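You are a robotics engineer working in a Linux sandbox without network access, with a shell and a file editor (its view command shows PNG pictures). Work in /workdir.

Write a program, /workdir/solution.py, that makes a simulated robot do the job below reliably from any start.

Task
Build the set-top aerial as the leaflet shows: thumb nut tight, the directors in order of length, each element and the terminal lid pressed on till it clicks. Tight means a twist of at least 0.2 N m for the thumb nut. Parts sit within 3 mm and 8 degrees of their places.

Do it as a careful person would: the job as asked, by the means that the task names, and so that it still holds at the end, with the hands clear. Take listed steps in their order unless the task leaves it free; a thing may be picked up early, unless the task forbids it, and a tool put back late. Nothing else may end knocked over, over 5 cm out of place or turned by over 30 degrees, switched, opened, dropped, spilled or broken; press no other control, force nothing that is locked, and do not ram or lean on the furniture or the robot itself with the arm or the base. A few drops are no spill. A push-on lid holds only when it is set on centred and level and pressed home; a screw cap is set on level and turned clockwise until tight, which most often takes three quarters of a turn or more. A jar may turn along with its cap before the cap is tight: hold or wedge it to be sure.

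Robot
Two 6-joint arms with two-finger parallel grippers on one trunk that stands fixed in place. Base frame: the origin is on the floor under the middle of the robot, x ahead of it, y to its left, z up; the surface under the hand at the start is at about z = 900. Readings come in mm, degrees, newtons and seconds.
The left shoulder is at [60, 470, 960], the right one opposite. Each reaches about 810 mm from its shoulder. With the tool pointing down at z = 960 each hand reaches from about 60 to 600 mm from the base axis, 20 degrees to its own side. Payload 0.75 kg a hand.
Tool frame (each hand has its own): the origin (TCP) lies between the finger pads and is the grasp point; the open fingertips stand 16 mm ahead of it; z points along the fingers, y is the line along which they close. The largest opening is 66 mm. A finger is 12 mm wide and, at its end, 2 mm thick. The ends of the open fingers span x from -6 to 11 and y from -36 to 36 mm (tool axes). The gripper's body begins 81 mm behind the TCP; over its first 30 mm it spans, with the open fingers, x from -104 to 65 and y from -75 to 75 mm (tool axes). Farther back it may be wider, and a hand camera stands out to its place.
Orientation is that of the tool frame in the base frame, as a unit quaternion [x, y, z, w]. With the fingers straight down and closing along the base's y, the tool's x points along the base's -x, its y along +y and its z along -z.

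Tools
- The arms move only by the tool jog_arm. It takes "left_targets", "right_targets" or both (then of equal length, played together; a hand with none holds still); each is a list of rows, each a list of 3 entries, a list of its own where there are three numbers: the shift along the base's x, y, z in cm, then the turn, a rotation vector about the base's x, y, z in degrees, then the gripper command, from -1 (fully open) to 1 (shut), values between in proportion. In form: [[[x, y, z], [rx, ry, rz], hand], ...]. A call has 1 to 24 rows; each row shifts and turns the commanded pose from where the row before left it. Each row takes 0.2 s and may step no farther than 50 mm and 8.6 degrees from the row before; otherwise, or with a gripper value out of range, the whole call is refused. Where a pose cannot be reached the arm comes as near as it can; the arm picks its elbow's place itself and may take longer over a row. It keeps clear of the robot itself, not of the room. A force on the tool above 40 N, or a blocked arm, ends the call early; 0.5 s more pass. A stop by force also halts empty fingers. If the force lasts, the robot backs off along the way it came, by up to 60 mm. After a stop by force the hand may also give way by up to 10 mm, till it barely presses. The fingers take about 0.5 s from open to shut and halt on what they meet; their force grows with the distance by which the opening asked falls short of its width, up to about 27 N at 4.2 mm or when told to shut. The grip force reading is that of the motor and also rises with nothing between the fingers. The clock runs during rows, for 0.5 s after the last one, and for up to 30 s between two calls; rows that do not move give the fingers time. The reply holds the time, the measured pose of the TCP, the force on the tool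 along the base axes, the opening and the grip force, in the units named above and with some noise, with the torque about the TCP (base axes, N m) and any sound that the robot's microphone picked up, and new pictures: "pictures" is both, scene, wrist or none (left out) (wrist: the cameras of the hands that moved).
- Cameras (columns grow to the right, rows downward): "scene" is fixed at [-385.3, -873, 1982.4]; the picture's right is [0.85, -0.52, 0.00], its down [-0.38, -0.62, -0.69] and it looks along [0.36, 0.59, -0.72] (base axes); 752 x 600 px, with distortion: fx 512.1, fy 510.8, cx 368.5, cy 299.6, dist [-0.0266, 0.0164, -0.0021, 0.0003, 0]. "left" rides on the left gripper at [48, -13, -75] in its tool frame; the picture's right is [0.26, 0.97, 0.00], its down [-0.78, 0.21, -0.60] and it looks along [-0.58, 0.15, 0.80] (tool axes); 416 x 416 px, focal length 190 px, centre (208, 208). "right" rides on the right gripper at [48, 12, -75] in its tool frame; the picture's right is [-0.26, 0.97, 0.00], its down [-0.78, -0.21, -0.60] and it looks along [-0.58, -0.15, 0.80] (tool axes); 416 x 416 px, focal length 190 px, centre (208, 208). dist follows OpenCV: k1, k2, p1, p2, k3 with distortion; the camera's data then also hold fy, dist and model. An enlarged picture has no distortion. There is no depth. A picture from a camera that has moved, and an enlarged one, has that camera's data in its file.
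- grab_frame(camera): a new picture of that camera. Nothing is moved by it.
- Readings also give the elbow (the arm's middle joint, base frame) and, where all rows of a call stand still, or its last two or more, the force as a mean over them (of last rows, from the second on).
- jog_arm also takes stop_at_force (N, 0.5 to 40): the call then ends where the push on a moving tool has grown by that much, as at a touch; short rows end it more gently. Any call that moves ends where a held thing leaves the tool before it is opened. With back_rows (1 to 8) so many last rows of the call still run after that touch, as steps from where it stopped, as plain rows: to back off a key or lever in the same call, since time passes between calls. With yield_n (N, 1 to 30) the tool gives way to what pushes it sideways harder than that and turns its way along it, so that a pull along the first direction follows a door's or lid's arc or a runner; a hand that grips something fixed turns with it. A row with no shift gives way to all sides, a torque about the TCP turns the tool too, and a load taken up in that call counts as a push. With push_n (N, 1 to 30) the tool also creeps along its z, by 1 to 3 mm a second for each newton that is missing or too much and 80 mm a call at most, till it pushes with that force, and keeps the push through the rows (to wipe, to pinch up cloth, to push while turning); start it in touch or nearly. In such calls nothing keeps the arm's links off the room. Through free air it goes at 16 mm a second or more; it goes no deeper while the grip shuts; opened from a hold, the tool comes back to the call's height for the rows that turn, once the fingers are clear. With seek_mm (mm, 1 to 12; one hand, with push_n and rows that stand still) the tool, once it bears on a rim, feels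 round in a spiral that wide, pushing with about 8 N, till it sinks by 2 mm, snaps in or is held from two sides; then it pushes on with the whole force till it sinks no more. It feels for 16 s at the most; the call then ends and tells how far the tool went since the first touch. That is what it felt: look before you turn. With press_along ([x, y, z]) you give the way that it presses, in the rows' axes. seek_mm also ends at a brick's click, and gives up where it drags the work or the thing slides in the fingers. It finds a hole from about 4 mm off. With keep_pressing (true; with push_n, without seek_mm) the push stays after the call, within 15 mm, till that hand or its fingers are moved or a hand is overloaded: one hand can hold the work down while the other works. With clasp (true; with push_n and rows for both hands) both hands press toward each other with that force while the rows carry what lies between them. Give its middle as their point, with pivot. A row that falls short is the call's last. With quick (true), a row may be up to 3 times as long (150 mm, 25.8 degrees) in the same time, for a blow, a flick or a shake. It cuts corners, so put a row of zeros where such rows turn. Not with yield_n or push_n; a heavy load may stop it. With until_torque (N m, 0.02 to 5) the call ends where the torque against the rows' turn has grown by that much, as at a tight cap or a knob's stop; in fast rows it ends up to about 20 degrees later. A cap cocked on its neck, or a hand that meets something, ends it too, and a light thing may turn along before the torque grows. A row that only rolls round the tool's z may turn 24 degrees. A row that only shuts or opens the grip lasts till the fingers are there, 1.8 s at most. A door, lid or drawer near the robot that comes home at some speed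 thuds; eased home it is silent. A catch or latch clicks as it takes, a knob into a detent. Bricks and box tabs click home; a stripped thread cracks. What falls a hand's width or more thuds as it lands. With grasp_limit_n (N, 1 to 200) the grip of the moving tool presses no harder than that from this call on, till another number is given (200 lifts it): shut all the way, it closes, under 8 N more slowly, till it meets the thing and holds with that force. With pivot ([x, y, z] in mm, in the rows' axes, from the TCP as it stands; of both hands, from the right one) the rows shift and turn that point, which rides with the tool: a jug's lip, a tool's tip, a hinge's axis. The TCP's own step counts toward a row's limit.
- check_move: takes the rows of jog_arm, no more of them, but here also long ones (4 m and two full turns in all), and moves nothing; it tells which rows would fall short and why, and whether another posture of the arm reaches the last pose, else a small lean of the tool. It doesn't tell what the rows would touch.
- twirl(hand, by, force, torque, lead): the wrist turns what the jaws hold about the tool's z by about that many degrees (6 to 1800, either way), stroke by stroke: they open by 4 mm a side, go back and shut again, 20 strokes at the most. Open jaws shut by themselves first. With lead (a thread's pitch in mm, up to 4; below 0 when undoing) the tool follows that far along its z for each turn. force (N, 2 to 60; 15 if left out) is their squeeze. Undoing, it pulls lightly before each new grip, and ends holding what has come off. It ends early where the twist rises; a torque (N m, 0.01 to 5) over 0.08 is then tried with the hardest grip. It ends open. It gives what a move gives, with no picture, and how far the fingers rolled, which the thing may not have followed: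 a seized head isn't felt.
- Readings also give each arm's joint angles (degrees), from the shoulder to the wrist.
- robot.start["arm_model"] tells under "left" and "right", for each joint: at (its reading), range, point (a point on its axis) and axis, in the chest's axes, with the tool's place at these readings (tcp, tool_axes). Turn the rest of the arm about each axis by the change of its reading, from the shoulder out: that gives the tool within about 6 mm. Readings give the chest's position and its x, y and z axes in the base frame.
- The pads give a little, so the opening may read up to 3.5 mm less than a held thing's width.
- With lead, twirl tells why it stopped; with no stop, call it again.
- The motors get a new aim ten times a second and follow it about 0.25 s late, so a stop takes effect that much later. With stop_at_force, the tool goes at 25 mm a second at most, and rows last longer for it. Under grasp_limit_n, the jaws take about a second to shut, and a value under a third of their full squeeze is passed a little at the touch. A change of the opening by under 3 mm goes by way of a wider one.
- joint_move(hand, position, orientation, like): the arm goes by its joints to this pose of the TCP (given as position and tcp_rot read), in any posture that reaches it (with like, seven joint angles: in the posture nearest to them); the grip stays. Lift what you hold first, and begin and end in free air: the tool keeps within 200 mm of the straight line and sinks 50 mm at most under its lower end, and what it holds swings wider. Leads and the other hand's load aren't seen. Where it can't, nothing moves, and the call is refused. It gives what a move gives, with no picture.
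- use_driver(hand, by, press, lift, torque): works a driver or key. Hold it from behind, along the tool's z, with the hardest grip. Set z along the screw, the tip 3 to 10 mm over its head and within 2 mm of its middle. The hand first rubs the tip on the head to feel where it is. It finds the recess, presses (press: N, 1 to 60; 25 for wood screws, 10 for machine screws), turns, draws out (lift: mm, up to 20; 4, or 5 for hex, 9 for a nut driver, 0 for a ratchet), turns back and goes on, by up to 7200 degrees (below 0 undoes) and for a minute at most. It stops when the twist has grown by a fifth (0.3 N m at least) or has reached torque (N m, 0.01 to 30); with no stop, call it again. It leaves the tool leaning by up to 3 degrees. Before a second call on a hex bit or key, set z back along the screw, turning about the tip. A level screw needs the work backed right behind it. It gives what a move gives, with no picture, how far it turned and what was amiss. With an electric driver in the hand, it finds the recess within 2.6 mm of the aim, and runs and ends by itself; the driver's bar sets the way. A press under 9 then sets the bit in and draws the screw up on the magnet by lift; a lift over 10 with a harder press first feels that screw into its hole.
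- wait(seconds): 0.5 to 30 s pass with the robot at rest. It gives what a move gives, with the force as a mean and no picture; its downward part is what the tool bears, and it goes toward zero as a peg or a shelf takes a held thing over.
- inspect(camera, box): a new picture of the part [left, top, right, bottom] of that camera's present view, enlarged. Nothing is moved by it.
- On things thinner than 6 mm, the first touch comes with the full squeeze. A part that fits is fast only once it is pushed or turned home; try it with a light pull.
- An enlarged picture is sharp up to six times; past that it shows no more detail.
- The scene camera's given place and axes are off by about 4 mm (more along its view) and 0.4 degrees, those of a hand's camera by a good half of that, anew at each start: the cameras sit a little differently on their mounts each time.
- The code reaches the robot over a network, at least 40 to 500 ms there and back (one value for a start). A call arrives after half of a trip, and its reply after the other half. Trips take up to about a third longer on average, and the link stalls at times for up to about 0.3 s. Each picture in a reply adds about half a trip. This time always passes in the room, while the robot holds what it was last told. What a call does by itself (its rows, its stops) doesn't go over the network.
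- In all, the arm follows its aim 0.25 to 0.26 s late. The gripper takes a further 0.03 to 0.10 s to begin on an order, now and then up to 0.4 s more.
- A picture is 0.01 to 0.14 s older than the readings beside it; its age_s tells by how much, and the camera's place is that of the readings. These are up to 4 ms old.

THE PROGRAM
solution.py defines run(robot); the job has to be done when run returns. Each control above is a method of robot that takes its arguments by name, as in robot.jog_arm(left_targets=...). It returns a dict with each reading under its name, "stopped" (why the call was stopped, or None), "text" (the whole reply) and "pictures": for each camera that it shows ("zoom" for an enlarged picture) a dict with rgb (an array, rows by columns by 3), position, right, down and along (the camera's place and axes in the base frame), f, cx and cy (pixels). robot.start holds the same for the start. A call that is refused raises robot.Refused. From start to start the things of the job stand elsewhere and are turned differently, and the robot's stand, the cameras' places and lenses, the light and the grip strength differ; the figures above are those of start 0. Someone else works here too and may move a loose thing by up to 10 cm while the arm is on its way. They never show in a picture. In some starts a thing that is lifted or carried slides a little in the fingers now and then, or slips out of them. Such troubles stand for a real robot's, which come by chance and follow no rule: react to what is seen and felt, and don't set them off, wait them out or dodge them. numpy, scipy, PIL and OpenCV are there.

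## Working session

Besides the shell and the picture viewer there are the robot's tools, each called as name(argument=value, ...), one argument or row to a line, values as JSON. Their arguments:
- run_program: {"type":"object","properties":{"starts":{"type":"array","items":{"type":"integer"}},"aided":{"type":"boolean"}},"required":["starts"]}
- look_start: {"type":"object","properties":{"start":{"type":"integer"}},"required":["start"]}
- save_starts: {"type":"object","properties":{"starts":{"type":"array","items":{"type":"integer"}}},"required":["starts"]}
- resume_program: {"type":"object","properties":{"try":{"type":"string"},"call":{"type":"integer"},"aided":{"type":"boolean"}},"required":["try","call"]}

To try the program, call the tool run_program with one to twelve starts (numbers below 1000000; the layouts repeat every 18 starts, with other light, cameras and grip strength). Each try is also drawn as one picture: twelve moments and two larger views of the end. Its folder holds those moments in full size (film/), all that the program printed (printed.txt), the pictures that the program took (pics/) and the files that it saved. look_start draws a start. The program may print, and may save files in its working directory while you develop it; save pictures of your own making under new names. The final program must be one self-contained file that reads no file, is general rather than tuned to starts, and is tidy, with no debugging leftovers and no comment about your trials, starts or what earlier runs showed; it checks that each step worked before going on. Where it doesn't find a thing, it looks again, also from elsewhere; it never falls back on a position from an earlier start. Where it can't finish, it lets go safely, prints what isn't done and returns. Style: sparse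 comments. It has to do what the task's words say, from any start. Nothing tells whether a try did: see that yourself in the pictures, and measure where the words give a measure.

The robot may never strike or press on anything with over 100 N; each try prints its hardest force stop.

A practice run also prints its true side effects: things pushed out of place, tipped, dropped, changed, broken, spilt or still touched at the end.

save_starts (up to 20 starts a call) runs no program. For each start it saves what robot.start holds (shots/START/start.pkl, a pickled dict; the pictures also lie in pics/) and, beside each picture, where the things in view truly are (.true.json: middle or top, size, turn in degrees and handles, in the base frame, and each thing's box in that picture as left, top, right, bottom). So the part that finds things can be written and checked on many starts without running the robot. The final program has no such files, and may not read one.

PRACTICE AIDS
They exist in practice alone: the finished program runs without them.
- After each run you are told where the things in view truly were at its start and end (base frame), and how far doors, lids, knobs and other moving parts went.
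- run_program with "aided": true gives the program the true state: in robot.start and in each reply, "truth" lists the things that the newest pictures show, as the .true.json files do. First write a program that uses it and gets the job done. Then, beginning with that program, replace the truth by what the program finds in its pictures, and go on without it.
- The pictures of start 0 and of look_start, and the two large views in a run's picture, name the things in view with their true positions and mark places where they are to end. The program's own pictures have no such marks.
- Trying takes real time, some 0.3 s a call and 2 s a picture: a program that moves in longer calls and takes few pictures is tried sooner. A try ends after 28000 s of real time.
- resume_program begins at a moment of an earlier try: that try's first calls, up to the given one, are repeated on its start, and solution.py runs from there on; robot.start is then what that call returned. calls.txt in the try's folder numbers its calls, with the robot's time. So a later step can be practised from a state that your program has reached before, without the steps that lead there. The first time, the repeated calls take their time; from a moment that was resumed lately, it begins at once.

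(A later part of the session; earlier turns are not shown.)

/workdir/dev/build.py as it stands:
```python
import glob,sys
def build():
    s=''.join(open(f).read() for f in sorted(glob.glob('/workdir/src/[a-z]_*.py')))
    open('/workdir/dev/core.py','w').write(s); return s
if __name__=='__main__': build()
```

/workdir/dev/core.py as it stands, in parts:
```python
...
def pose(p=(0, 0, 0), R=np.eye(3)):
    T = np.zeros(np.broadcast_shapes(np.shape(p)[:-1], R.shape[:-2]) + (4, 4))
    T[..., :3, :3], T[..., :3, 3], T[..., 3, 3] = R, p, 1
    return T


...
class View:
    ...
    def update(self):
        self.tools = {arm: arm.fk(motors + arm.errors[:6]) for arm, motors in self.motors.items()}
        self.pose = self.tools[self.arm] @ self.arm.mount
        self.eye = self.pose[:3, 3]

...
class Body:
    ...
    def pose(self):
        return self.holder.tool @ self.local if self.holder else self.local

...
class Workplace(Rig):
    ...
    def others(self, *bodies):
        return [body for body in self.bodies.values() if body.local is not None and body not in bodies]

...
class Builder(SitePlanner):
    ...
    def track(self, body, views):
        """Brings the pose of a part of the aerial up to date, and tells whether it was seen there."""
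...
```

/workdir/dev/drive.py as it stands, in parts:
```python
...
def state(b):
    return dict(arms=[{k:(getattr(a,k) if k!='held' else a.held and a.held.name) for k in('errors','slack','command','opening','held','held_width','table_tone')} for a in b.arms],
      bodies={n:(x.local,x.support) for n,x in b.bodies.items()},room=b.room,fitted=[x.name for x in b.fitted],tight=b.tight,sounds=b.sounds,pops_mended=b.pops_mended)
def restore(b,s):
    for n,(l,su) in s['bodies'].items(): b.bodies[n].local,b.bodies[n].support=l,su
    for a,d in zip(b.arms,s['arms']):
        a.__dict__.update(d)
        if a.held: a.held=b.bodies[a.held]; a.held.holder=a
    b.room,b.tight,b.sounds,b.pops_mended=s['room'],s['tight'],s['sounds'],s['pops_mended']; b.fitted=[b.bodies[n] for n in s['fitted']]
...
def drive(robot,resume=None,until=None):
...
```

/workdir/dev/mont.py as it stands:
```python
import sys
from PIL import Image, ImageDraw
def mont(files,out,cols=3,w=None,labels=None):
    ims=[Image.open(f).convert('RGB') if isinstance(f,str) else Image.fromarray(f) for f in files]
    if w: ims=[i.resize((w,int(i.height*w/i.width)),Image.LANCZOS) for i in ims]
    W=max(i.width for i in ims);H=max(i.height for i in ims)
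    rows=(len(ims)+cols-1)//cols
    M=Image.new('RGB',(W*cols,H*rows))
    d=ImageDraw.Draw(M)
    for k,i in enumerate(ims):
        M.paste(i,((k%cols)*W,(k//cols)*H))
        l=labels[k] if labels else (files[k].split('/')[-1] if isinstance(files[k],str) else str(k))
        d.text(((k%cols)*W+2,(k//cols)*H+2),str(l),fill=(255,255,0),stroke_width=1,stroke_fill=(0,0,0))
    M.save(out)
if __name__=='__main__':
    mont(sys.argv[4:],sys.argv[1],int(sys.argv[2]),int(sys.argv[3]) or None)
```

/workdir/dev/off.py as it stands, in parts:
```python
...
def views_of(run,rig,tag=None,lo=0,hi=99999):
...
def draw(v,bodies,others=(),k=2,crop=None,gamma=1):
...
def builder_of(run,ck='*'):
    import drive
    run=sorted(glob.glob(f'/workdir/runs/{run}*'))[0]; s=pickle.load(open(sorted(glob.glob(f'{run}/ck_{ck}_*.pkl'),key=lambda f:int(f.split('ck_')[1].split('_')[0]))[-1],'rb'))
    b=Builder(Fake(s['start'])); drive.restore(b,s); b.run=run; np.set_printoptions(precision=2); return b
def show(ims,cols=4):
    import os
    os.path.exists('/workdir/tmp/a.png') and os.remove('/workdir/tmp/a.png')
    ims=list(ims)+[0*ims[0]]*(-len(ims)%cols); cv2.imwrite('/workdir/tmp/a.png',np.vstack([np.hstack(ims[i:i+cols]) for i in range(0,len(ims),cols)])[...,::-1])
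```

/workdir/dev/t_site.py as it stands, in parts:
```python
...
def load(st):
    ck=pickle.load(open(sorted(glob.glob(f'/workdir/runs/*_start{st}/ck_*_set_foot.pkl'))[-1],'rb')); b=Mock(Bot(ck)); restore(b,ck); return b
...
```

```bash
cd /workdir; dev/lg 024_start1 503 580 1 | cut -c1-200
```

```text
503 < track boom [v501 v503] -> True (431.4 -84.4 1008.2 y44 t0.9) s0.43 [d[-2.5 -1.3 1.2] y44 t1.0] 
503 < review boom -> True 
503 < tighten -> 3s
503 == fit_part_reflector call 503 time 918 real 1150 cpu 107
503 > locate reflector
#504 R [380.1 -516.8 1151.4] F[0.3 0.6 2.1] w40.9/0.0 
#506 R [358.1 -642.6 1120.8] F[-3.5 3.7 -4.0] w40.9/0.0 
#507 R [350.7 -669.5 1131.2] F[-3.7 4.4 -3.1] w40.9/0.1 
508 < examine reflector [] -> True (401.1 -601.0 924.7 y90 t0.5) s0.75 [d[-4.2 -0.8 0.7] y-90 t0.0] 
508 > fetch reflector 
508 > grip right reflector (0.0 -3.2 47.0 y90 t180.0) 11.80
#509 R [416.6 -590.2 1034.7] F[-0.1 0.2 0.9] w28.1/0.1 
#510 R [407.2 -600.9 1006.6] F[0.7 0.3 2.6] w28.1/0.0 
#512 R [407.9 -600.1 990.1] F[0.8 0.2 2.3] w28.1/0.1 
#513 R [407.2 -600.4 970.8] F[1.5 -1.1 3.2] w28.1/0.0 
#514 R [407.3 -600.8 970.3] F[1.1 -0.3 4.7] w11.1/22.2 
#515 R [406.9 -601.8 996.3] F[1.2 -0.3 -4.0] w11.1/21.8 
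515 > insert reflector
#516 R [285.2 -225.9 1098.0] F[4.6 5.1 2.5] w11.1/22.5 
#518 L [269.9 -58.2 1079.1] F[0.2 -1.8 3.0] w33.0/0.0 
#519 L [332.2 -72.9 1061.5] F[-1.2 1.5 1.6] w33.0/0.0 
520 < feel reflector [v517 v520] -> (280.3 -231.0 1054.0 y44 t1.0) s0.49 [d[-3.2 -1.9 1.5] y-135 t1.0] 
520 < track boom [v517 v520] -> True (433.0 -82.2 1008.8 y44 t1.3) s0.74 [d[-0.9 0.9 1.8] y44 t1.0] 
520 < watch reflector -> True (280.2 -230.8 1054.0 y44 t1.0) s0.49 [d[-3.3 -1.6 1.5] y-135 t1.0] 
#521 R [286.1 -221.4 1086.4] F[0.6 0.5 1.2] w11.1/22.5 
523 < feel reflector [v522 v523] -> (281.9 -226.0 1042.4 y44 t1.3) s0.42 [d[-2.7 -1.5 1.9] y-136 t1.0] 
523 < track boom [v522 v523] -> True (433.2 -81.8 1008.8 y44 t1.3) s0.70 [d[-0.7 1.3 1.8] y44 t1.0] 
523 < watch reflector -> True (281.8 -226.0 1042.2 y44 t1.3) s0.42 [d[-2.8 -1.4 1.7] y-136 t1.0] 
#524 R [285.4 -221.6 1084.1] F[3.6 6.0 2.3] w11.1/22.2 
#525 R [286.1 -222.3 1078.0] F[3.7 5.0 2.9] w11.1/22.0 
#526 R [286.0 -222.4 1074.2] F[2.3 2.4 2.1] w11.1/22.5 
526 < lower reflector (283.4 -226.7 1074.1 y134 t178.4) -> True (281.7 -226.9 1030.0 y43 t1.2) s0.42 [d[-2.9 -1.4 1.5] y-136 t2.0] 
#527 R [285.8 -222.9 1072.7] F[2.4 2.3 6.8] w11.1/22.1 
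#528 R [285.5 -222.9 1071.6] F[-0.9 -1.3 5.2] w11.1/22.4 
#529 R [285.6 -222.9 1071.1] F[-2.0 -1.2 9.1] w11.1/22.0 
#530 R [285.3 -223.1 1069.9] F[2.0 2.0 14.6] w11.1/22.7 
#531 R [285.7 -222.8 1071.1] F[-0.7 -0.5 3.6] w11.1/21.9 
#532 R [285.6 -222.9 1071.7] F[-0.8 -0.6 2.3] w11.1/22.2 
532 < press reflector 9 -> False (281.0 -227.6 1027.5 y43 t1.7) s0.42 [d[-3.4 -0.9 1. ] y-136 t2.0] 
#534 L [310.3 -18.0 1062.9] F[6.2 -6.1 -1.3] w33.0/0.1 
535 < feel reflector [v533 v535] -> (281.8 -228.1 1027.8 y43 t1.4) s0.47 [d[-2.6 -1.7 1.3] y-136 t2.0] 
535 < track boom [v533 v535] -> True (433.5 -83.4 1010.1 y43 t1.1) s0.56 [d[3.4 2.5 0.1] y44 t2.0] 
535 < watch reflector -> True (282.0 -228.6 1027.6 y43 t1.3) s0.46 [d[-2.5 -2.2 1.1] y-136 t2.0] 
#536 R [286.0 -222.2 1087.6] F[-2.8 -4.3 -4.2] w11.1/21.8 
538 < feel reflector [v537 v538] -> (282.4 -227.9 1043.0 y44 t1.2) s0.47 [d[-2.2 -2.4 0.9] y-136 t2.0] 
538 < track boom [v537 v538] -> True (432.5 -81.7 1008.4 y44 t1.3) s0.73 [d[-1.4 1.4 1.4] y44 t1.0] 
538 < watch reflector -> True (282.4 -228.0 1042.8 y44 t1.2) s0.47 [d[-2.2 -2.5 0.8] y-136 t2.0] 
#539 R [284.4 -219.5 1086.3] F[0.6 0.4 3.2] w11.1/22.5 
#540 R [285.3 -220.6 1083.8] F[1.4 0.0 2.7] w11.1/22.0 
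#541 R [284.8 -221.2 1085.5] F[-2.9 -4.5 -4.0] w11.1/21.9 
#542 R [285.2 -220.2 1079.1] F[4.3 5.0 3.3] w11.1/21.7 
#543 R [284.9 -219.9 1074.7] F[3.7 3.8 2.6] w11.1/22.6 
543 < lower reflector (282.4 -225.4 1074.4 y133 t178.3) -> True (281.3 -225.8 1029.9 y44 t1.3) s0.47 [d[-2.3 -2.2 0.9] y-137 t2.0] 
#544 R [284.8 -220.0 1074.3] F[1.5 1.4 2.2] w11.1/21.7 
#545 R [284.6 -220.4 1072.7] F[-0.1 0.8 5.2] w11.1/22.2 
#546 R [284.4 -220.5 1071.3] F[-0.6 -1.8 7.5] w11.1/22.2 
#547 R [284.1 -220.6 1070.5] F[0.6 0.4 11.9] w11.1/21.7 
#548 R [284.1 -220.4 1071.2] F[-1.3 -1.2 2.7] w11.1/22.0 
#549 R [284.1 -220.2 1071.7] F[0.9 0.8 6.2] w11.1/22.1 
549 < press reflector 9 -> False (280.2 -226.2 1027.0 y43 t1.7) s0.47 [d[-2.2 -2.5 1. ] y-137 t2.0] 
#551 L [280.4 -40.3 1054.4] F[4.6 -7.4 -1.6] w33.0/0.0 
552 < feel reflector [v550 v552] -> (280.2 -226.0 1027.2 y42 t1.9) s0.41 [d[-2. -2.4 1.2] y-137 t2.0] 
552 < track boom [v550 v552] -> True (432.3 -81.0 1011.4 y44 t2.0) s0.52 [d[2. 4.8 1.3] y44 t2.0] 
552 < watch reflector -> True (280.2 -226.0 1027.1 y42 t1.9) s0.46 [d[-2. -2.5 1.1] y-137 t2.0] 
#553 R [284.9 -219.8 1088.0] F[-0.5 -0.6 -3.9] w11.1/22.0 
555 < feel reflector [v554 v555] -> (281.6 -225.9 1043.7 y43 t1.3) s0.41 [d[-1.8 -2.5 1.2] y-137 t2.0] 
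555 < track boom [v554 v555] -> True (432.5 -81.7 1008.2 y44 t1.4) s0.69 [d[-1.4 1.5 1.2] y44 t1.0] 
555 < watch reflector -> True (281.5 -225.7 1043.6 y43 t1.2) s0.46 [d[-2. -2.3 1.1] y-137 t2.0] 
#556 R [284.0 -221.0 1085.3] F[4.7 4.9 2.7] w11.1/22.0 
#557 R [284.0 -221.3 1078.3] F[3.8 4.2 3.1] w11.1/22.2 
#558 R [283.0 -222.0 1074.9] F[-2.2 -2.4 5.9] w11.1/21.7 
558 < lower reflector (282.0 -225.9 1073.9 y133 t178.2) -> True (279.7 -228.3 1030.5 y44 t1.5) s0.46 [d[-1.8 -2.6 1. ] y-136 t3.0] 
#559 R [282.6 -222.4 1074.2] F[-1.1 -1.6 0.4] w11.1/21.8 
#560 R [282.1 -223.2 1071.2] F[-2.1 -2.8 4.8] w11.1/21.9 
#561 R [281.6 -223.5 1069.7] F[-1.8 -2.8 9.1] w11.1/22.3 
#562 R [281.6 -224.3 1065.5] F[0.1 -0.3 4.7] w11.1/21.8 
#563 R [281.7 -224.3 1064.6] F[-0.4 -0.8 2.0] w11.1/21.9 
#564 R [281.8 -224.4 1064.7] F[-1.7 -2.5 -0.2] w11.1/21.9 
564 < press reflector 9 -> False (277.4 -232.1 1020.6 y44 t3.8) s0.46 [d[-1.4 -2.4 1. ] y-136 t5.0] 
566 < feel reflector [v565 v566] -> (277.0 -232.2 1020.5 y44 t4.4) s0.44 [d[-1.5 -2.4 0.9] y-136 t5.0] 
566 < track boom [v565 v566] -> True (432.3 -82.8 1010.0 y43 t1.0) s0.61 [d[2.2 2.2 0.5] y44 t2.0] 
566 < watch reflector -> True (277.0 -232.4 1020.4 y44 t4.4) s0.44 [d[-1.5 -2.6 0.8] y-136 t5.0] 
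#567 R [285.5 -220.9 1087.4] F[0.7 1.1 -3.8] w11.1/21.7 
569 < feel reflector [v568 v569] -> (282.2 -227.8 1043.3 y44 t2.0) s0.48 [d[-2. -3.1 0.7] y-136 t2.0] 
569 < track boom [v568 v569] -> True (432.3 -81.8 1008.7 y43 t1.1) s0.69 [d[-1.6 1.3 1.7] y43 t1.0] 
569 < watch reflector -> True (282.1 -227.9 1043.0 y44 t2.0) s0.47 [d[-2.1 -3.1 0.5] y-136 t2.0] 
#570 R [283.2 -217.7 1086.8] F[4.3 6.2 1.7] w11.1/21.6 
572 < feel reflector [v571 v572] -> (280.3 -223.4 1042.7 y44 t0.9) s0.44 [d[-1.5 -2. 1.7] y-136 t1.0] 
572 < track boom [v571 v572] -> True (432.2 -81.4 1009.0 y43 t1.1) s0.68 [d[-1.7 1.7 2. ] y43 t1.0] 
572 < watch reflector -> True (280.2 -223.5 1042.5 y44 t0.9) s0.44 [d[-1.6 -2.1 1.5] y-136 t1.0] 
#573 R [284.3 -219.4 1085.0] F[4.0 5.0 2.4] w11.1/22.2 
#574 R [283.4 -218.7 1083.7] F[-0.8 -0.7 0.2] w11.1/21.9 
#575 R [283.2 -219.2 1077.4] F[4.5 4.7 2.6] w11.1/22.4 
#576 R [283.2 -219.1 1074.2] F[3.8 5.2 4.5] w11.1/22.1 
576 < lower reflector (281.4 -224.0 1073.6 y133 t178.9) -> True (280.0 -225.0 1029.9 y43 t1.2) s0.44 [d[-2.6 -2.4 1.4] y-137 t2.0] 
#577 R [283.2 -219.2 1073.8] F[0.4 0.3 3.4] w11.1/21.9 
#578 R [283.0 -219.4 1072.5] F[-0.2 -1.0 6.0] w11.1/21.9 
#579 R [282.7 -219.6 1071.3] F[1.4 1.2 10.2] w11.1/21.9 
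#580 R [282.3 -219.8 1070.2] F[-0.4 0.8 11.8] w11.1/21.6 
```

```bash
cd /workdir; cat dev/rec.py dev/off.py dev/cl.py; ls dev
```

```text
import os,time,pickle,cv2,numpy as np
class Rec:
    def __init__(s,robot,n=0,last=None):
        s.r=robot; s.n=n; s.last=dict(last or {}); s.last.update(robot.start); s.log=open('log.txt','w'); os.makedirs('rec',exist_ok=True); s.t0=time.time()
        s.start=robot.start; s.Refused=robot.Refused; s.tag=''; s.calls=open('calls.pkl','wb')
    def P(s,*a): print(*a,file=s.log,flush=True)
    def __getattr__(s,name):
        def f(**k):
            t=time.time()
            try: r=getattr(s.r,name)(**k)
            except s.Refused as e:
                s.P('REFUSED',name,e); raise
            s.n+=1
            s.last.update({a:b for a,b in r.items() if a!='pictures' and 'times;' not in a})
            for cam,p in (r.get('pictures') or {}).items():
                d={a:b for a,b in p.items() if a!='rgb'}; d['cam']=k.get('camera',cam); d['state']={a:b for a,b in s.last.items() if a not in('pictures','text','arm_model')}; d['tag']=s.tag
                cv2.imwrite(f'rec/{s.n:04d}_{d["cam"]}.png',p['rgb'][...,::-1]); pickle.dump(d,open(f'rec/{s.n:04d}_{d["cam"]}.pkl','wb')); p['call']=s.n
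            pickle.dump((s.n,name,k,{'real':time.time()-t,**{a:b for a,b in r.items() if a!='pictures'}}),s.calls); s.calls.flush()
            extra=[l for l in r['text'].split('\n') if not l.startswith(('left_','right_','chest','time','left joints','right joints','stop','taken')) and 'times;' not in l]
            hs=[h for h in('left','right') if h+'_targets' in k or k.get('hand')==h]
            info=' '.join(f"{h[0].upper()} {r[h+'_position']} F{r[h+'_contact_force']} w{r[h+'_width']}/{r[h+'_gripper_force']}" for h in hs if h+'_position' in r).replace(', ',' ')
            opt={a:(np.round(b,2).tolist() if not isinstance(b,(str,bool)) else b) for a,b in k.items() if not a.endswith('targets') and a not in('box','camera','hand','pictures')}
            s.P(f'#{s.n}',name[:4],k.get('camera',''),info,opt or '',(r.get('stopped') or '')[:90],extra or '')
            return r
        return f
import sys,glob,pickle,time; sys.path.insert(0,'/workdir/dev')
import build; build.build()
from core import *
import core
from scipy.optimize import least_squares
from mont import mont
np.set_printoptions(precision=2,suppress=True,linewidth=200)
class Fake:
    def __init__(s,start): s.start=start
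def rig_of(run):
    import os
    f=run+'/start.pkl'
    if not os.path.exists(f): f='/workdir/shots/%s/start.pkl'%run.split('start')[-1]
    return Rig(Fake(pickle.load(open(f,'rb'))))
def views_of(run,rig,tag=None,lo=0,hi=99999):
    out=[]
    for x in sorted(glob.glob(run+'/rec/*.pkl')):
        n=int(x.split('/')[-1][:4])
        if not lo<=n<=hi: continue
        d=pickle.load(open(x,'rb'))
        if d['cam']=='scene' or (tag and d['tag']!=tag): continue
        d['rgb']=cv2.imread(x[:-3]+'png')[...,::-1].copy()
        keep=rig.state; rig.state=d['state']; v=View(rig.arms[d['cam']=='right'],d); rig.state=keep; v.n=n; v.state=d['state']; out.append(v)
    return out
def load8(s,base='008'):
    run=f'/workdir/runs/008_start{s}'; rig=rig_of(run); E,P=pickle.load(open(run+'/cal.pkl','rb'))
    for a,e in zip(rig.arms,E): a.errors=e
    rig.points=P
    V=views_of(run,rig)
    for a in rig.arms: balance(a,[v for v in V if v.f<200])
    return rig,(V if base=='008' else views_of(run.replace('008',base),rig))
def draw(v,bodies,others=(),k=2,crop=None,gamma=1):
    im=cv2.resize((255*(v.rgb/255)**gamma).astype(np.uint8),None,fx=k,fy=k,interpolation=cv2.INTER_CUBIC); U=[]
    for b in bodies:
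        t=Trace(b,v,[*bodies,*others],1.5,most=9999)
        if len(t.points)<1: continue
        t.errors(np.zeros(2),.5); U.append(t.uv)
        for u,s in zip(t.uv,t.support): cv2.circle(im,tuple(np.round((u*k-.5)*4).astype(int)),5,(int(255*(1-s)),int(255*s),0 if s>.5 else 255),-1,cv2.LINE_AA,2)
    if crop and U:
        U=np.concatenate(U)*k; c=(U.min(0)+U.max(0))/2; h=min((U.max(0)-U.min(0)).max()/2+15,208*k); c=np.clip(c,h,416*k-h)
        im=cv2.resize(im[int(c[1]-h):int(c[1]+h),int(c[0]-h):int(c[0]+h)],(crop,crop),interpolation=cv2.INTER_AREA)
    elif crop: im=cv2.resize(im,(crop,crop))
    return im
NM={'lid':'cap','aerial foot':'foot','thumb nut':'nut','terminal lid':'lid'}
def truth_pose(t,shape): return shift(*t['centre'][:2],np.mean(t['foot_top_z']))@spin(2,t['yaw'])@shift(*-(shape.low+shape.high)/2)
SH=part_shapes(); LEN={v:k for k,v in DIRECTORS.items()}
def tname(t): return LEN[int(max(t['size']))] if t['name']=='director' else NM.get(t['name'],t['name'])
def truth_hyps(t):
    sh=SH[tname(t)]; c=(sh.low+sh.high)/2; C=shift(*t['centre'][:2],np.mean(t['foot_top_z']))
    out=[]
    for az in (np.arange(0,360,15) if t['tilt']%180>1 else [0,90]):
        R=spin(2,az)@spin(0,t['tilt'])@spin(2,-az)
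        for y in ([t['yaw']-heading(R[:3,0])] if abs(R[2,0])<.95 else np.arange(0,360,6)): out.append(C@spin(2,y)@R@pose(-c))
    return out
def aligned(s,base='008'):
    """views + truth poses moved into the calibrated frame"""
    rig,V=load8(s,base); gt=pickle.load(open(f'/workdir/runs/008_start{s}/gt.pkl','rb')); T={tname(t):t for t in rig.state['truth']}
    N=[n for n in gt if n not in('boom','foot','reflector','dipole')]
    P=np.array([Body(n,SH[n],gt[n][0]).middle for n in N]); Q=np.array([(*T[n]['centre'][:2],np.mean(T[n]['foot_top_z'])) for n in N])
    x=least_squares(lambda x:(apply(shift(*x[:3])@spin(2,x[3]),Q)-P).ravel(),np.zeros(4),loss='soft_l1',f_scale=.3).x; G=shift(*x[:3])@spin(2,x[3])
    for v in V: v.pose=inv(G)@v.pose; v.eye=v.pose[:3,3]
    return rig,V,T
def rectify(v,T,xs,ys,z,axes=(0,1,2)):
    G=np.zeros((len(ys),len(xs),3)); G[...,axes[0]]=xs; G[...,axes[1]]=ys[:,None]; G[...,axes[2]]=z; G=apply(T,G.reshape(-1,3)).reshape(G.shape)
    uv=v.project(G); return sample(v.rgb,uv),v.sees(uv)&(v.depth(G)>0)
def builder_of(run,ck='*'):
    import drive
    run=sorted(glob.glob(f'/workdir/runs/{run}*'))[0]; s=pickle.load(open(sorted(glob.glob(f'{run}/ck_{ck}_*.pkl'),key=lambda f:int(f.split('ck_')[1].split('_')[0]))[-1],'rb'))
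    b=Builder(Fake(s['start'])); drive.restore(b,s); b.run=run; np.set_printoptions(precision=2); return b
def show(ims,cols=4):
    import os
    os.path.exists('/workdir/tmp/a.png') and os.remove('/workdir/tmp/a.png')
    ims=list(ims)+[0*ims[0]]*(-len(ims)%cols); cv2.imwrite('/workdir/tmp/a.png',np.vstack([np.hstack(ims[i:i+cols]) for i in range(0,len(ims),cols)])[...,::-1])
import pickle,sys,glob,numpy as np
np.set_printoptions(precision=1,suppress=True,linewidth=200)
def calls(run):
    f=open(sorted(glob.glob(f'/workdir/runs/{run}*'))[0]+'/calls.pkl','rb'); T={}
    try:
        while 1: n,name,k,r=pickle.load(f); T[n]=name,k,r
    except EOFError: return T
if __name__=='__main__':
  T=calls(sys.argv[1])
  for n in range(int(sys.argv[2]),int(sys.argv[3])+1):
    name,k,r=T[n]
    for h in('left','right'):
        if h+'_targets' in k:
            R=k[h+'_targets']; print(n,h[0],len(R),10*np.sum([x[0] for x in R],0),np.sum([x[1] for x in R],0),np.array(r[h+'_position']),np.delete(r[h+'_joint angles'],2),np.array(r[h+'_contact_force']),r[h+'_width'],r.get('heard') or '',(r['stopped'] or '')[:70],[l[:80] for l in r['text'].split('\n') if 'short' in l or 'reach' in l] or '')
__pycache__
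anch.py
ba0.py
base0.py
build.py
cad.py
cal0.py
cl.py
cmds.py
col.py
core.py
dims.py
drive.py
ed.py
gt.py
lay.py
lg
memlog
mock.py
mont.py
off.py
rec.py
t.py
t1.py
t2.py
t_cal.py
t_find.py
t_fine.py
t_mem.py
t_site.py
use
x.py
```

```bash
cd /workdir; cat src/c_view.py src/f_fit.py
```

```text
# ---------------------------------------------------------------- pictures

PAD = np.array([(-1.6, 0, 16), (8.6, 0, 16), (-12.8, 3.05, -15), (14.2, 3.05, -15), (0, 6, -15)])
FINGER = np.array([(-1.6, 0, 16), (8.6, 0, 16), (-1.6, 2, 16), (8.6, 2, 16)] + [
    (s * x, y, z) for s in (-1, 1) for x, y, z in [(21.5, 6.5, -50), (22, 26, -42), (22, 29, -55), (17, 8, -72), (17, 27, -72)]])
TONE_AXES = np.float32([(1 / 3, 1 / 3, 1 / 3), (1, 0, -1), (-0.5, 1, -0.5)])
PAINTS = {  # usual tone, and how far it varies
    "red": (-0.6, 0.55, -0.31, 0.75, 0.25, 0.12), "orange": (-0.45, 0.72, -0.04, 0.7, 0.33, 0.08),
    "yellow": (-0.4, 0.74, 0.27, 0.7, 0.33, 0.13), "green": (-0.6, -0.25, 0.36, 0.75, 0.22, 0.18),
    "blue": (-0.5, -0.87, -0.11, 0.7, 0.4, 0.09), "purple": (-0.5, -0.36, -0.4, 0.7, 0.18, 0.18),
    "white": (-0.05, -0.17, -0.03, 0.7, 0.07, 0.05), "metal": (0.05, -0.22, -0.04, 0.7, 0.1, 0.05),
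    "grey": (-0.33, -0.24, -0.045, 0.5, 0.08, 0.05), "slate": (-0.95, -0.24, -0.05, 0.45, 0.1, 0.06),
    "black": (-1.25, -0.2, -0.04, 0.65, 0.14, 0.06), "brass": (-0.35, 0.72, 0.21, 0.8, 0.35, 0.12),
    "tube": (-0.15, -0.14, -0.03, 0.65, 0.16, 0.05), "wood": (-0.15, 0.18, -0.01, 0.6, 0.12, 0.06),
    "warm": (-0.3, 0.85, 0.1, 0.9, 0.45, 0.45), "cool": (-0.5, -0.85, 0, 0.9, 0.35, 0.45),
    "table": (-0.1, 0.02, 0, 0.6, 0.11, 0.05)}


def contrast(a, b):
    return np.sqrt((a - b) ** 2 @ np.float32([1, 4, 4]))


def likeness(tone, paint):
    return 1 / (1 + np.sum(((tone - paint[..., :3]) / paint[..., 3:]) ** 2, -1) ** 2)


def both_fingers(corners, opening):
    return [(corners + (0, opening / 2, 0)) * (1, side, 1) for side in (-1, 1)]


class View:
    """A hand camera's picture. Its pose follows the arm's calibration."""

    def __init__(self, arm, picture):
        self.arm, self.rgb, self.f = arm, picture["rgb"], picture["f"]
        self.centre = np.array([picture["cx"], picture["cy"]])
        self.size = np.array(self.rgb.shape[1::-1])
        self.motors = {a: a.motors for a in arm.rig.arms}
        self.motors[arm] = inverse(camera_pose(picture) @ inv(arm.given_mount), arm.given_shoulder, arm.side)
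        self.widths = {a: a.width for a in arm.rig.arms}
        self.tones = {}
        self.update()
        self.mask_fingers(1.0 if arm.errors.any() else 4.0)

    def mask_fingers(self, margin):
        blocked = np.zeros(self.rgb.shape[:2], np.uint8)
        for corners in both_fingers(FINGER, self.widths[self.arm]):
            corners = (corners[:, None] + margin * np.r_[np.eye(3), -np.eye(3)]).reshape(-1, 3)
            self.paint(blocked, apply(self.tools[self.arm], corners))
        self.clear = blocked == 0

    def tone(self, uv, blur=0.5):
        """Logarithmic lightness, warmth and greenness, relative to the table's."""
        level = int(max(np.log2(blur) + 1, 0))
        if level not in self.tones:
            tone = np.log(self.rgb.astype(np.float32) + 25) @ TONE_AXES.T
            self.tones[level] = cv2.GaussianBlur(tone, (0, 0), 0.5 * 2 ** level)
        return sample(self.tones[level], uv) - self.arm.table_tone

    def likeness(self, paint):
        self.tone(self.centre)
        scaling = np.c_[np.eye(3), -paint[:3] - self.arm.table_tone] / paint[3:, None]
        return 1 / (1 + cv2.transform(cv2.transform(self.tones[0], scaling) ** 2, np.ones((1, 3))) ** 2)

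    def update(self):
        self.tools = {arm: arm.fk(motors + arm.errors[:6]) for arm, motors in self.motors.items()}
        self.pose = self.tools[self.arm] @ self.arm.mount
        self.eye = self.pose[:3, 3]

    def depth(self, points):
        return (points - self.eye) @ self.pose[:3, 2]

    def project(self, points):
        local = (points - self.eye) @ self.pose[:3, :3]
        return self.centre + self.f * local[..., :2] / np.maximum(local[..., 2:], 1.0)

    def local_rays(self, uv):
        xy = (uv - self.centre) / self.f
        return unit(np.concatenate([xy, np.ones_like(xy[..., :1])], -1))

    def rays(self, uv):
        return self.local_rays(uv) @ self.pose[:3, :3].T

    def paint(self, mask, points, value=1):
        outline = cv2.convexHull(np.clip(self.project(points) - 0.5, -3e4, 3e4).astype(np.float32))
        cv2.fillConvexPoly(mask, np.round(outline * 4).astype(np.int32), value, shift=2)

    def sees(self, uv, border=2):
        inside = np.all((uv > border) & (uv < self.size - border), -1)
        cell = np.clip(uv, 0, self.size - 1).astype(int)
        return inside & self.clear[cell[..., 1], cell[..., 0]]


def sample(image, uv):
    """Bilinear reading of an image at continuous picture coordinates."""
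    flat = (uv.reshape(-1, 2) - 0.5).astype(np.float32)
    grid = np.resize(flat, (len(flat) // 1024 + 1, 1024, 2))
    values = cv2.remap(image, grid, None, cv2.INTER_LINEAR, borderMode=cv2.BORDER_REPLICATE)
    return values.reshape((-1,) + image.shape[2:])[:len(flat)].reshape(uv.shape[:-1] + image.shape[2:])


# ---------------------------------------------------------------- fitting shapes to pictures

class Body:
    """A shape at a pose: in the room, or in the tool frame of the arm that holds it."""

    def __init__(self, name, shape, where=None, holder=None):
        self.name, self.shape, self.local, self.holder = name, shape, where, holder
        self.support, self.supports, self.score = 0.0, {}, 0.0

    def adopt(self, guess):
        self.local, self.support, self.supports = guess.local, guess.support, guess.supports

    @property
    def pose(self):
        return self.holder.tool @ self.local if self.holder else self.local

    @property
    def middle(self):
        return apply(self.pose, (self.shape.low + self.shape.high) / 2)

    def carrier(self, view):
        return view.tools[self.holder] if self.holder else np.eye(4)

    def pose_in(self, view):
        return self.carrier(view) @ self.local

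    def at(self, where):
        return Body(self.name, self.shape, where, self.holder)


@functools.cache
def hand_shape(opening):
    solids = [*both_fingers(FINGER, opening), block(56, 150, (-110, -81)), block(60, 60, (-230, -81)),
              block((-104, 0), 50, (-150, -90)), block((25, 65), 44, (-105, -72))]
    return Shape([("black", corners, 0) for corners in solids], step=25)


def sharpest(views, point, count):
    showing = [v for v in views if v.depth(point) > 40 and v.sees(v.project(point), 8)]
    return sorted(showing, key=lambda v: norm(point - v.eye) / v.f)[:count]


def in_sight(view, points, bodies):
    """Indices of the points that lie in the picture with no body and no hand before them."""
    index = np.nonzero(view.sees(view.project(points)) & (view.depth(points) > 25))[0]
    other = view.arm.rig.other(view.arm)
    for body in [*bodies, Body("hand", hand_shape(round(view.widths[other])), np.eye(4), other)]:
        back, shape = inv(body.pose_in(view)), body.shape
        local, eye = apply(back, points[index]), apply(back, view.eye)
        cuts = (np.stack([shape.low, shape.high])[:, None] - local) / (eye - local + 1e-9)
        hidden = np.maximum(cuts.min(0).max(1), 0) < np.minimum(cuts.max(0).min(1), 1)
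        if hidden.any():
            hidden[hidden] = shape.hides(local[hidden], eye)
            index = index[~hidden]
    return index


class Trace:
    """A body's edges in one view, each with the contrast peaks found across it."""

    STEPS = np.arange(-12, 13)

    def __init__(self, body, view, bodies, reach, most=260):
        self.body, self.view, where = body, view, body.pose_in(view)
        points, along, weight = body.shape.outline(apply(inv(where), view.eye))
        points += np.outer(0.4 * body.shape.edges[4] * (weight == ROD), where[2, :3])  # rods mirror the table below
        index = np.nonzero((weight > 0) & view.sees(view.project(apply(where, points))))[0]
        index = index[::len(index) // most + 1]
        self.index = index = index[in_sight(view, apply(where, points[index]), bodies)]
        self.points, self.weight = points[index], weight[index]
        world = apply(where, self.points)
        self.uv, self.scale = view.project(world), view.depth(world) / view.f
        if not len(index):
            return
        tangent = unit(view.project(world + along[index] @ where[:3, :3].T) - self.uv)
        self.normal = tangent[:, ::-1] * (-1, 1)
        pixel = np.median(self.scale)
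        stride = max(reach / pixel / 10, 0.5)
        across = self.uv[:, None] + self.normal[:, None] * self.STEPS[:, None] * stride
        rod, paint = self.weight == ROD, body.shape.edges[5][index, None]
        flank = np.where(rod, 1.45 * body.shape.edges[4][index], 1.0) / self.scale
        flank = (np.hypot(flank, 1.2)[:, None] * self.normal)[:, None]
        before, after = view.tone(across[:, 1:-1] - flank, stride), view.tone(across[:, 1:-1] + flank, stride)
        strip = sum(view.tone(across + k * tangent[:, None] * max(stride, 1), stride) for k in (-0.6, 0.6)) / 2
        response = contrast(strip[:, 2:], strip[:, :-2]) / min(stride, 1)
        inside, outside = likeness(before, paint), likeness(after, paint)
        fitting = np.where(self.weight[:, None] == CONTOUR, 0.25 + 0.75 * inside - 0.2 * outside * (1 + inside),
                           0.3 + 0.7 * np.maximum(inside, outside))
        if rod.any():
            before, core, after = (view.tone(across[rod, 1:-1] + k * flank[rod], 1 / pixel) for k in (-1, 0, 1))
            response[rod] = np.maximum(contrast(core, (before + after) / 2) - 0.4 * contrast(before, after), 0)
            fitting[rod] = 0.15 + 0.85 * likeness(core, paint[rod])
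        left, middle, right = response[:, :-2], response[:, 1:-1], response[:, 2:]
        peak = (middle > left) & (middle >= right)
        self.places = (self.STEPS[2:-2] + peak * 0.5 * (left - right) / (left + right - 2 * middle - 1e-9)) * stride
        self.strength = peak * middle ** 2.2 / (middle ** 2 + 0.045 ** 2) * fitting[:, 1:-1]

    def errors(self, slide, tolerance):
        """Distances in mm to the likeliest peaks, their weights, and how they change with pose and slide."""
        view, carrier, where = self.view, self.body.carrier(self.view), self.body.pose_in(self.view)
        world = apply(where, self.points)
        uv = view.project(world)
        moved = np.sum((uv - self.uv + slide / self.scale[:, None]) * self.normal, 1)
        gaps = (self.places - moved[:, None]) * self.scale[:, None]
        width = np.hypot(tolerance, 0.6 * self.scale)
        merit = self.strength / (1 + (gaps / width[:, None]) ** 2) ** 2
        best = np.arange(len(gaps)), merit.argmax(1)
        inward = -np.sum(self.normal * (uv - view.centre), 1) / view.f
        pull = np.c_[self.normal, inward] @ view.pose[:3, :3].T
        change = np.c_[pull @ carrier[:3, :3], np.radians(np.cross(world - where[:3, 3], pull)) @ carrier[:3, :3]]
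        self.support = np.minimum(merit[best] / 0.6, 1)
        return gaps[best], self.weight * self.support / (2 * width) ** 2, np.c_[change, self.normal]


def support(traces):
    """The share of the edges that the pictures bear out."""
    return sum(t.support @ t.weight for t in traces) / (sum(t.weight.sum() for t in traces) + 5)


def fit(bodies, views, others=(), reaches=(6, 3, 1.5), leeway=(10, 10, 10, 10, 10, 10)):
    """Move the bodies onto the edges in the views. Each view may slide a little as a whole."""
    first, count = [b.local for b in bodies], 6 * len(bodies)
    slides = np.zeros((len(views), 2))
    stiffness = np.r_[np.resize(np.array(leeway, float), count), np.full(slides.size, 0.5)] ** -2
    for reach in reaches:
        traces = {(i, j): Trace(body, view, [*bodies, *others], reach)
                  for i, body in enumerate(bodies) for j, view in enumerate(views)}
        traces = {key: trace for key, trace in traces.items() if len(trace.points) > 5}
        for share in (0.6, 0.45, 0.3, 0.2):
            drift = np.r_[np.concatenate([offset(b.local, f) for b, f in zip(bodies, first)]), slides.ravel()]
            H, g = np.diag(stiffness), -stiffness * drift
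            for (i, j), trace in traces.items():
                gap, weight, change = trace.errors(slides[j], reach * share)
                k = np.r_[6 * i:6 * i + 6, count + 2 * j:count + 2 * j + 2]
                H[np.ix_(k, k)] += change.T @ (change * weight[:, None])
                g[k] += change.T @ (gap * weight)
            step = np.linalg.solve(H, g)
            slides += step[count:].reshape(-1, 2)
            for i, body in enumerate(bodies):
                body.local = nudged(body.local, step[6 * i:6 * i + 6])
    for i, body in enumerate(bodies):
        own = [trace for key, trace in traces.items() if key[0] == i]
        body.support = support(own)
        body.supports = {trace.view: support([trace]) for trace in own}
```

```bash
cd /workdir/dev; cat >> off.py <<'E'
def cases_of(run):
    f=open(sorted(glob.glob(f'/workdir/runs/{run}*'))[0]+'/cases.pkl','rb'); out=[]
    try:
        while 1: out.append(pickle.load(f))
    except EOFError: return out
def at_case(b,c):
    import drive
    room=b.room
    for x in b.bodies.values(): x.holder=None
    drive.restore(b,c[3]); b.room=room; b.state.update(c[4])
    return [b.bodies[x] if isinstance(x,str) and x in b.bodies else [views_of(b.run,b,None,n,n)[0] for n in x] if isinstance(x,list) else x for x in c[2]]
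E
cat > t.py <<'E'
from off import *
b=builder_of('024_start1'); C=cases_of('024_start1')
ims=[]
for n in (523,538):
    c=[c for c in C if c[0]==n and c[1]=='track'][0]
    body,V=at_case(b,c); b.track(body,V); print(body.pose[:3,3])
    for v in V: ims.append(draw(v,[body,b.bodies['reflector']],b.others(body,b.bodies['reflector']),gamma=.7))
show(ims,2)
E
python t.py
```

```text
[ 433.16  -81.85 1008.81]
[ 432.47  -81.7  1008.4 ]
```

View /workdir/tmp/a.png

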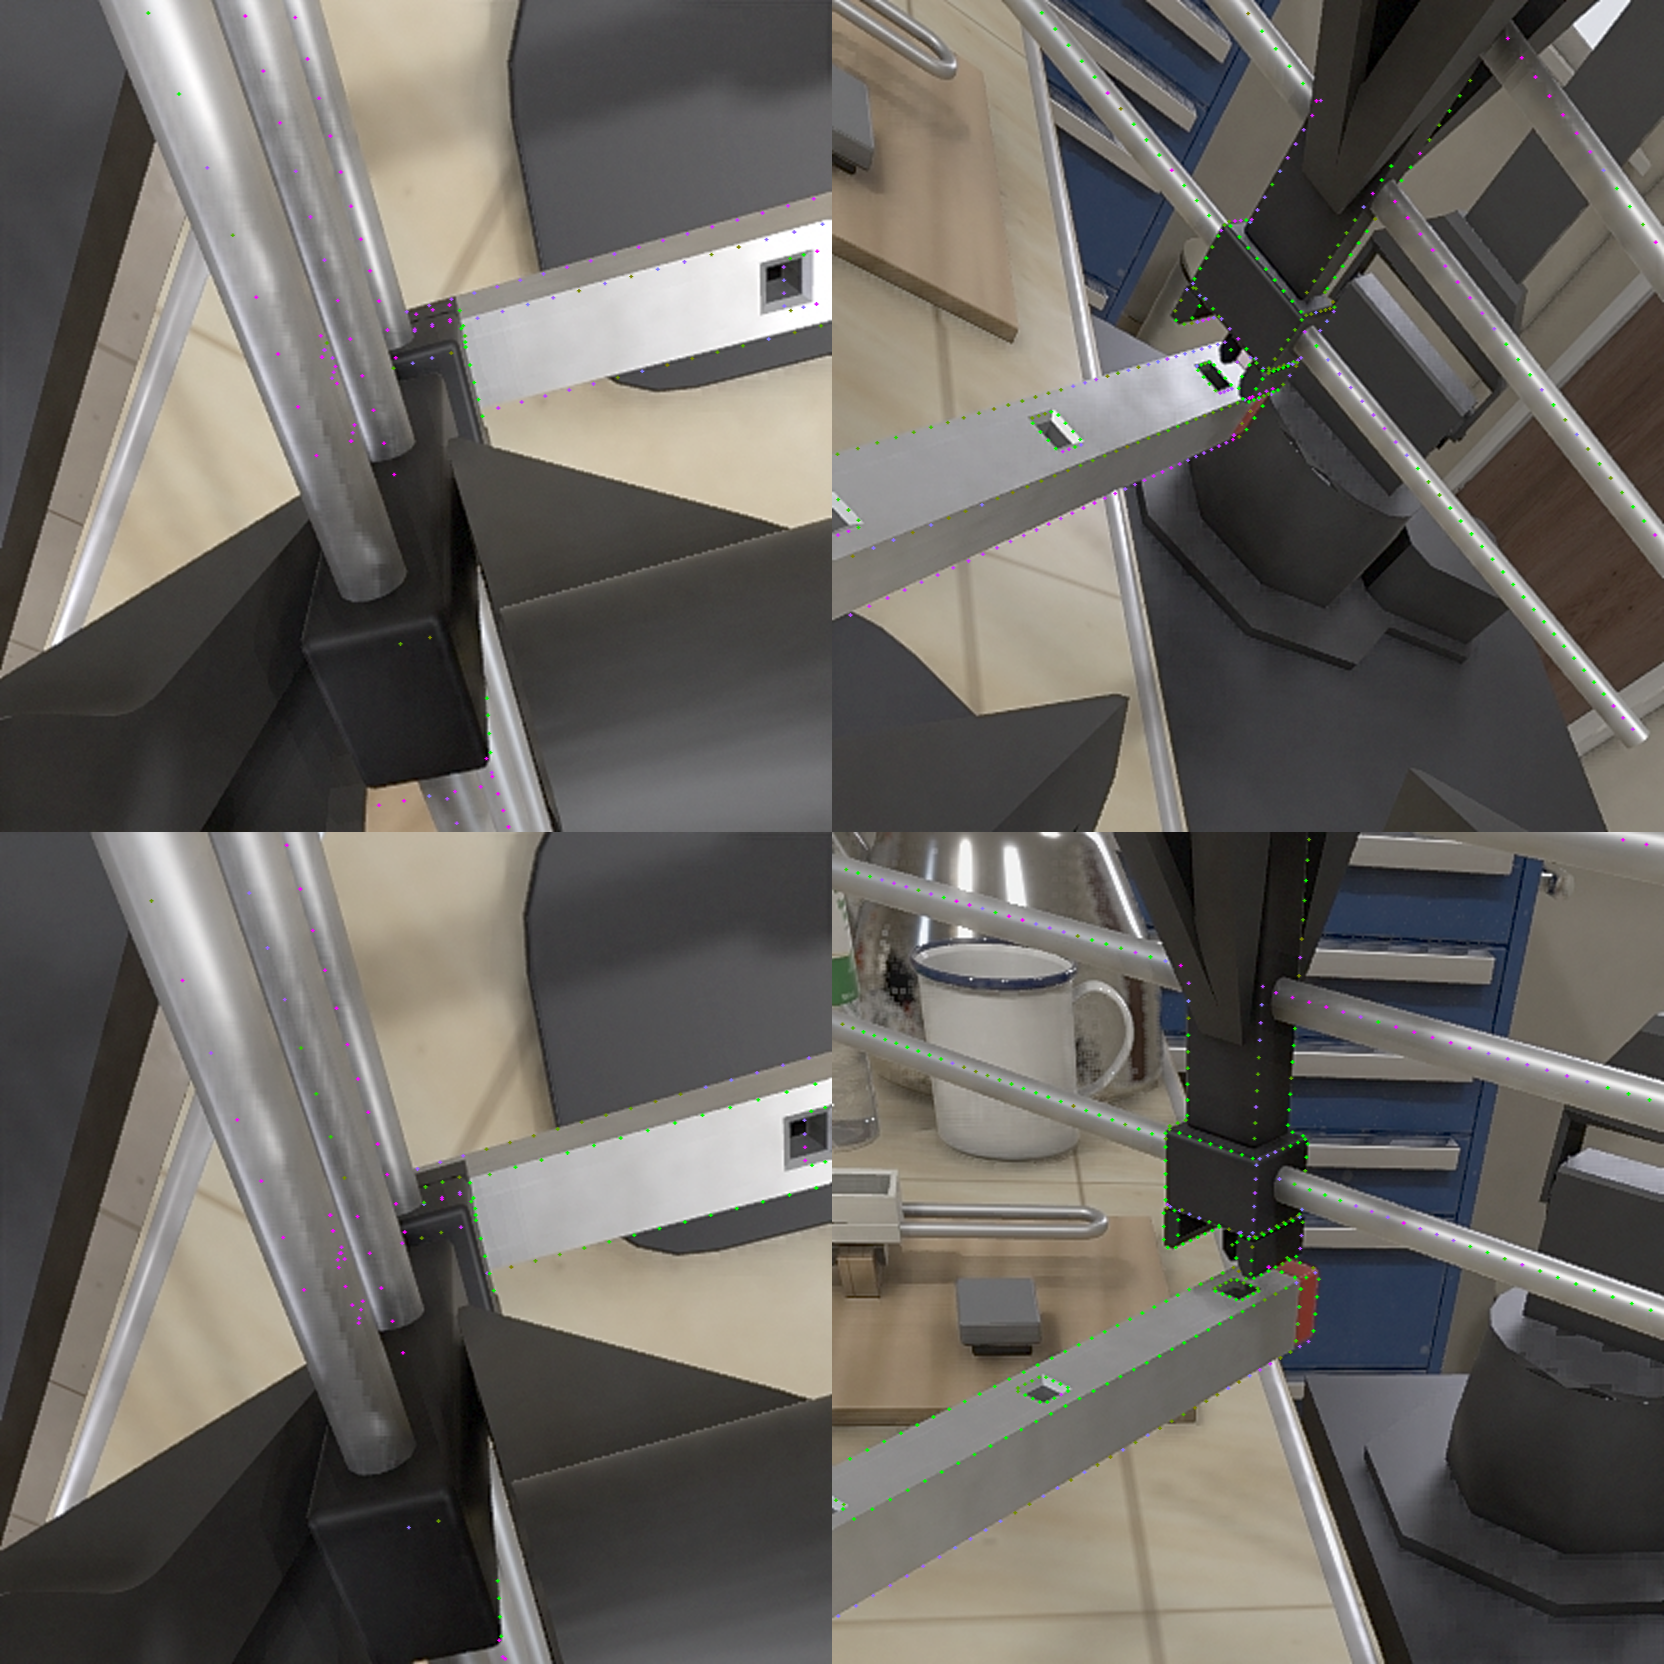

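```bash
cd /workdir/dev; cat ../src/g_calib.py; cat > t.py <<'E'
from off import *
C=cases_of('024_start1')
c=[c for c in C if c[0]==523][0]
for n in('boom','reflector','mast','nut'): print(c[5][n])
E
python t.py
```

```text
# ---------------------------------------------------------------- calibration

def match_views(views):
    """Rays to the same detail in two views: (view, view, ray, ray) in the cameras' axes."""
    sift, matcher, details = cv2.SIFT_create(contrastThreshold=0.012), cv2.BFMatcher(), []
    for view in views:
        spots, looks = sift.detectAndCompute(cv2.cvtColor(view.rgb, cv2.COLOR_RGB2GRAY), view.clear.astype(np.uint8))
        details.append((view.local_rays(np.array([s.pt for s in spots]).reshape(-1, 2) + 0.25), looks))
    found = []
    for i, j in itertools.combinations(range(len(views)), 2):
        if min(len(details[i][0]), len(details[j][0])) < 20:
            continue
        pairs = np.array([(a.queryIdx, a.trainIdx) for a, b in matcher.knnMatch(details[i][1], details[j][1], k=2)
                          if a.distance < 0.72 * b.distance], int).reshape(-1, 2)
        found.append((np.full(len(pairs), i), np.full(len(pairs), j),
                      details[i][0][pairs[:, 0]], details[j][0][pairs[:, 1]]))
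    return [np.concatenate(column) for column in zip(*found)]


def intersect(views, first, second, ray1, ray2):
    """Where pairs of rays meet, by what angle (in pixels) they miss, and the sine of their parallax."""
    poses = np.array([v.pose for v in views])
    a, b = np.einsum("nij,nj->ni", poses[first, :3, :3], ray1), np.einsum("nij,nj->ni", poses[second, :3, :3], ray2)
    base, normal = poses[second, :3, 3] - poses[first, :3, 3], np.cross(a, b)
    miss = np.sum(base * normal, 1) / np.sqrt(norm(np.cross(base, a)) ** 2 + norm(np.cross(base, b)) ** 2 + 1)
    s, t = (np.sum(np.cross(base, r) * normal, 1) / np.maximum(norm(normal) ** 2, 1e-9) for r in (b, a))
    points = poses[first, :3, 3] + (a * s[:, None] + base + b * t[:, None]) / 2
    return points, miss * views[0].f, norm(normal) * (np.minimum(s, t) > 60)


def balance(arm, views):
    spots = np.array(list(itertools.product(range(300, 620, 8), range(-600, 500, 8), [TABLE])))
    tones = np.concatenate([v.tone(v.project(spots))[v.sees(v.project(spots)) & (norm(spots - v.eye) < 500)]
                            for v in views if v.arm is arm]) + arm.table_tone
    arm.table_tone = np.median(tones[tones[:, 0] > np.percentile(tones[:, 0], 15)], 0)


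class Calibration:
    """Finds both arms' errors from the fingers, from details seen in several views, and from the parts."""

    SPREAD = np.tile([0.5, 0.3, 0.3, 3, 3, 3, 0.2, 0.2, 0.3, 0.2, 0.2, 0.2, 6, 3, 2], 2)

    def __init__(self, arms, views):
        self.arms, self.views = arms, views
        for arm in arms:
            self.locate_camera(arm, [v for v in views if v.arm is arm])
        self.expected = self.errors
        self.matches = match_views(views)
        for tolerance in (12, 8, 5, 3, 2, 1.2, 0.8, 0.5, 0.35, 0.25, 0.25):
            close = np.abs(self.misses(self.errors)) < 5 * max(tolerance, 1)
            self.matches = [column[close] for column in self.matches]
            self.adopt(self.errors + np.linalg.solve(*self.equations(tolerance)), views)
        for arm in arms:
            balance(arm, views)

    @property
    def errors(self):
        return np.concatenate([arm.errors for arm in self.arms])

    def adopt(self, errors, views):
        for arm, own in zip(self.arms, errors.reshape(2, -1)):
            arm.errors = own.copy()
        for view in views:
            view.update()

    def locate_camera(self, arm, views):
        balance(arm, views)
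        shape = Shape([("black", corners, 0) for corners in both_fingers(PAD, FULL_OPENING)], step=1.5)
        shape.edges = [column[shape.edges[0][:, 2] > PAD[:, 2].min()] for column in shape.edges]
        for view in views:
            view.clear[:] = True
        tries = [Body("pads", shape, pose(start), arm) for start in [*block(5, 5, 5), *ring(5, 4, 0)]]
        for pads in tries:
            fit([pads], views[::2], reaches=(5, 2.5, 1), leeway=(4, 4, 4, 0.02, 0.02, 0.02))
        arm.errors[6:9] = -max(tries, key=lambda pads: pads.support).local[:3, 3]
        for view in views:
            view.update()
            view.mask_fingers(1.5)

    def misses(self, errors):
        self.adopt(errors, self.views)
        return intersect(self.views, *self.matches)[1]

    def equations(self, tolerance):
        errors = self.errors
        change = np.stack([self.misses(errors + d) for d in 0.01 * np.eye(len(errors))], 1)
        miss = self.misses(errors)
        change = (change - miss[:, None]) / 0.01
        weight = 1 / (1 + (miss / tolerance) ** 2) ** 2 / (2 * tolerance) ** 2
        return (change.T @ (change * weight[:, None]) + np.diag(self.SPREAD ** -2),
                -change.T @ (weight * miss) - (errors - self.expected) / self.SPREAD ** 2)

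    def refine(self, bodies, views, grounded):
        """Adjust errors and bodies together. The grounded body lies flat on the table."""
        n = len(self.SPREAD)
        for reach in (5, 3, 2):
            traces = [(i, Trace(body, view, bodies, reach, 100)) for i, body in enumerate(bodies)
                      for view in sharpest(views, body.middle, 9)]
            errors, poses = self.errors, np.array([v.pose for v in views])
            motion = []
            for d in 0.01 * np.eye(n):
                self.adopt(errors + d, views)
                motion.append(offset(np.array([v.pose for v in views]), poses) / 0.01)
            self.adopt(errors, views)
            motion = dict(zip(views, np.stack(motion, -1)))
            for share in (0.5, 0.35, 0.25):
                H, g = np.eye(n + 6 * len(bodies)) * 0.05, np.zeros(n + 6 * len(bodies))
                H[:n, :n], g[:n] = self.equations(0.25)
                k = n + 6 * bodies.index(grounded) + np.arange(2, 5)
                H[k, k] += 25
                g[k] += 25 * offset(levelled(grounded.local, TABLE), grounded.local)[2:5]
                for i, trace in traces:
                    if len(trace.points) > 10:
                        gap, weight, change = trace.errors(np.zeros(2), reach * share)
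                        weight /= max(1, weight.sum() * 0.15 ** 2)
                        lever = np.radians(np.cross(bodies[i].local[:3, 3] - trace.view.eye, change[:, :3]))
                        change = np.c_[-np.c_[change[:, :3], change[:, 3:6] + lever] @ motion[trace.view], change[:, :6]]
                        k = np.r_[:n, n + 6 * i:n + 6 * i + 6]
                        H[np.ix_(k, k)] += change.T @ (change * weight[:, None])
                        g[k] += change.T @ (gap * weight)
                step = np.linalg.solve(H, g)
                self.adopt(self.errors + step[:n], views)
                for body, move in zip(bodies, step[n:].reshape(-1, 6)):
                    body.local = nudged(body.local, move)
({'name': 'boom', 'centre': [434.0, -83.0, 1015.0], 'size': [464.0, 15.0, 15.0], 'yaw': 44.0, 'tilt': 1, 'foot_top_z': [1002.0, 1027.0]}, 523)
({'name': 'reflector', 'centre': [285.0, -224.0, 1071.0], 'size': [18.0, 260.0, 79.0], 'yaw': -136.0, 'tilt': 1, 'foot_top_z': [1031.0, 1111.0]}, 523)
({'name': 'mast', 'centre': [397.0, -118.0, 975.0], 'size': [40.0, 24.0, 126.0], 'yaw': -136.0, 'tilt': 1, 'foot_top_z': [912.0, 1039.0]}, 523)
({'name': 'thumb nut', 'centre': [398.0, -117.0, 1031.0], 'size': [26.0, 26.0, 15.0], 'yaw': -137.0, 'tilt': 1, 'foot_top_z': [1023.0, 1038.0]}, 523)
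```

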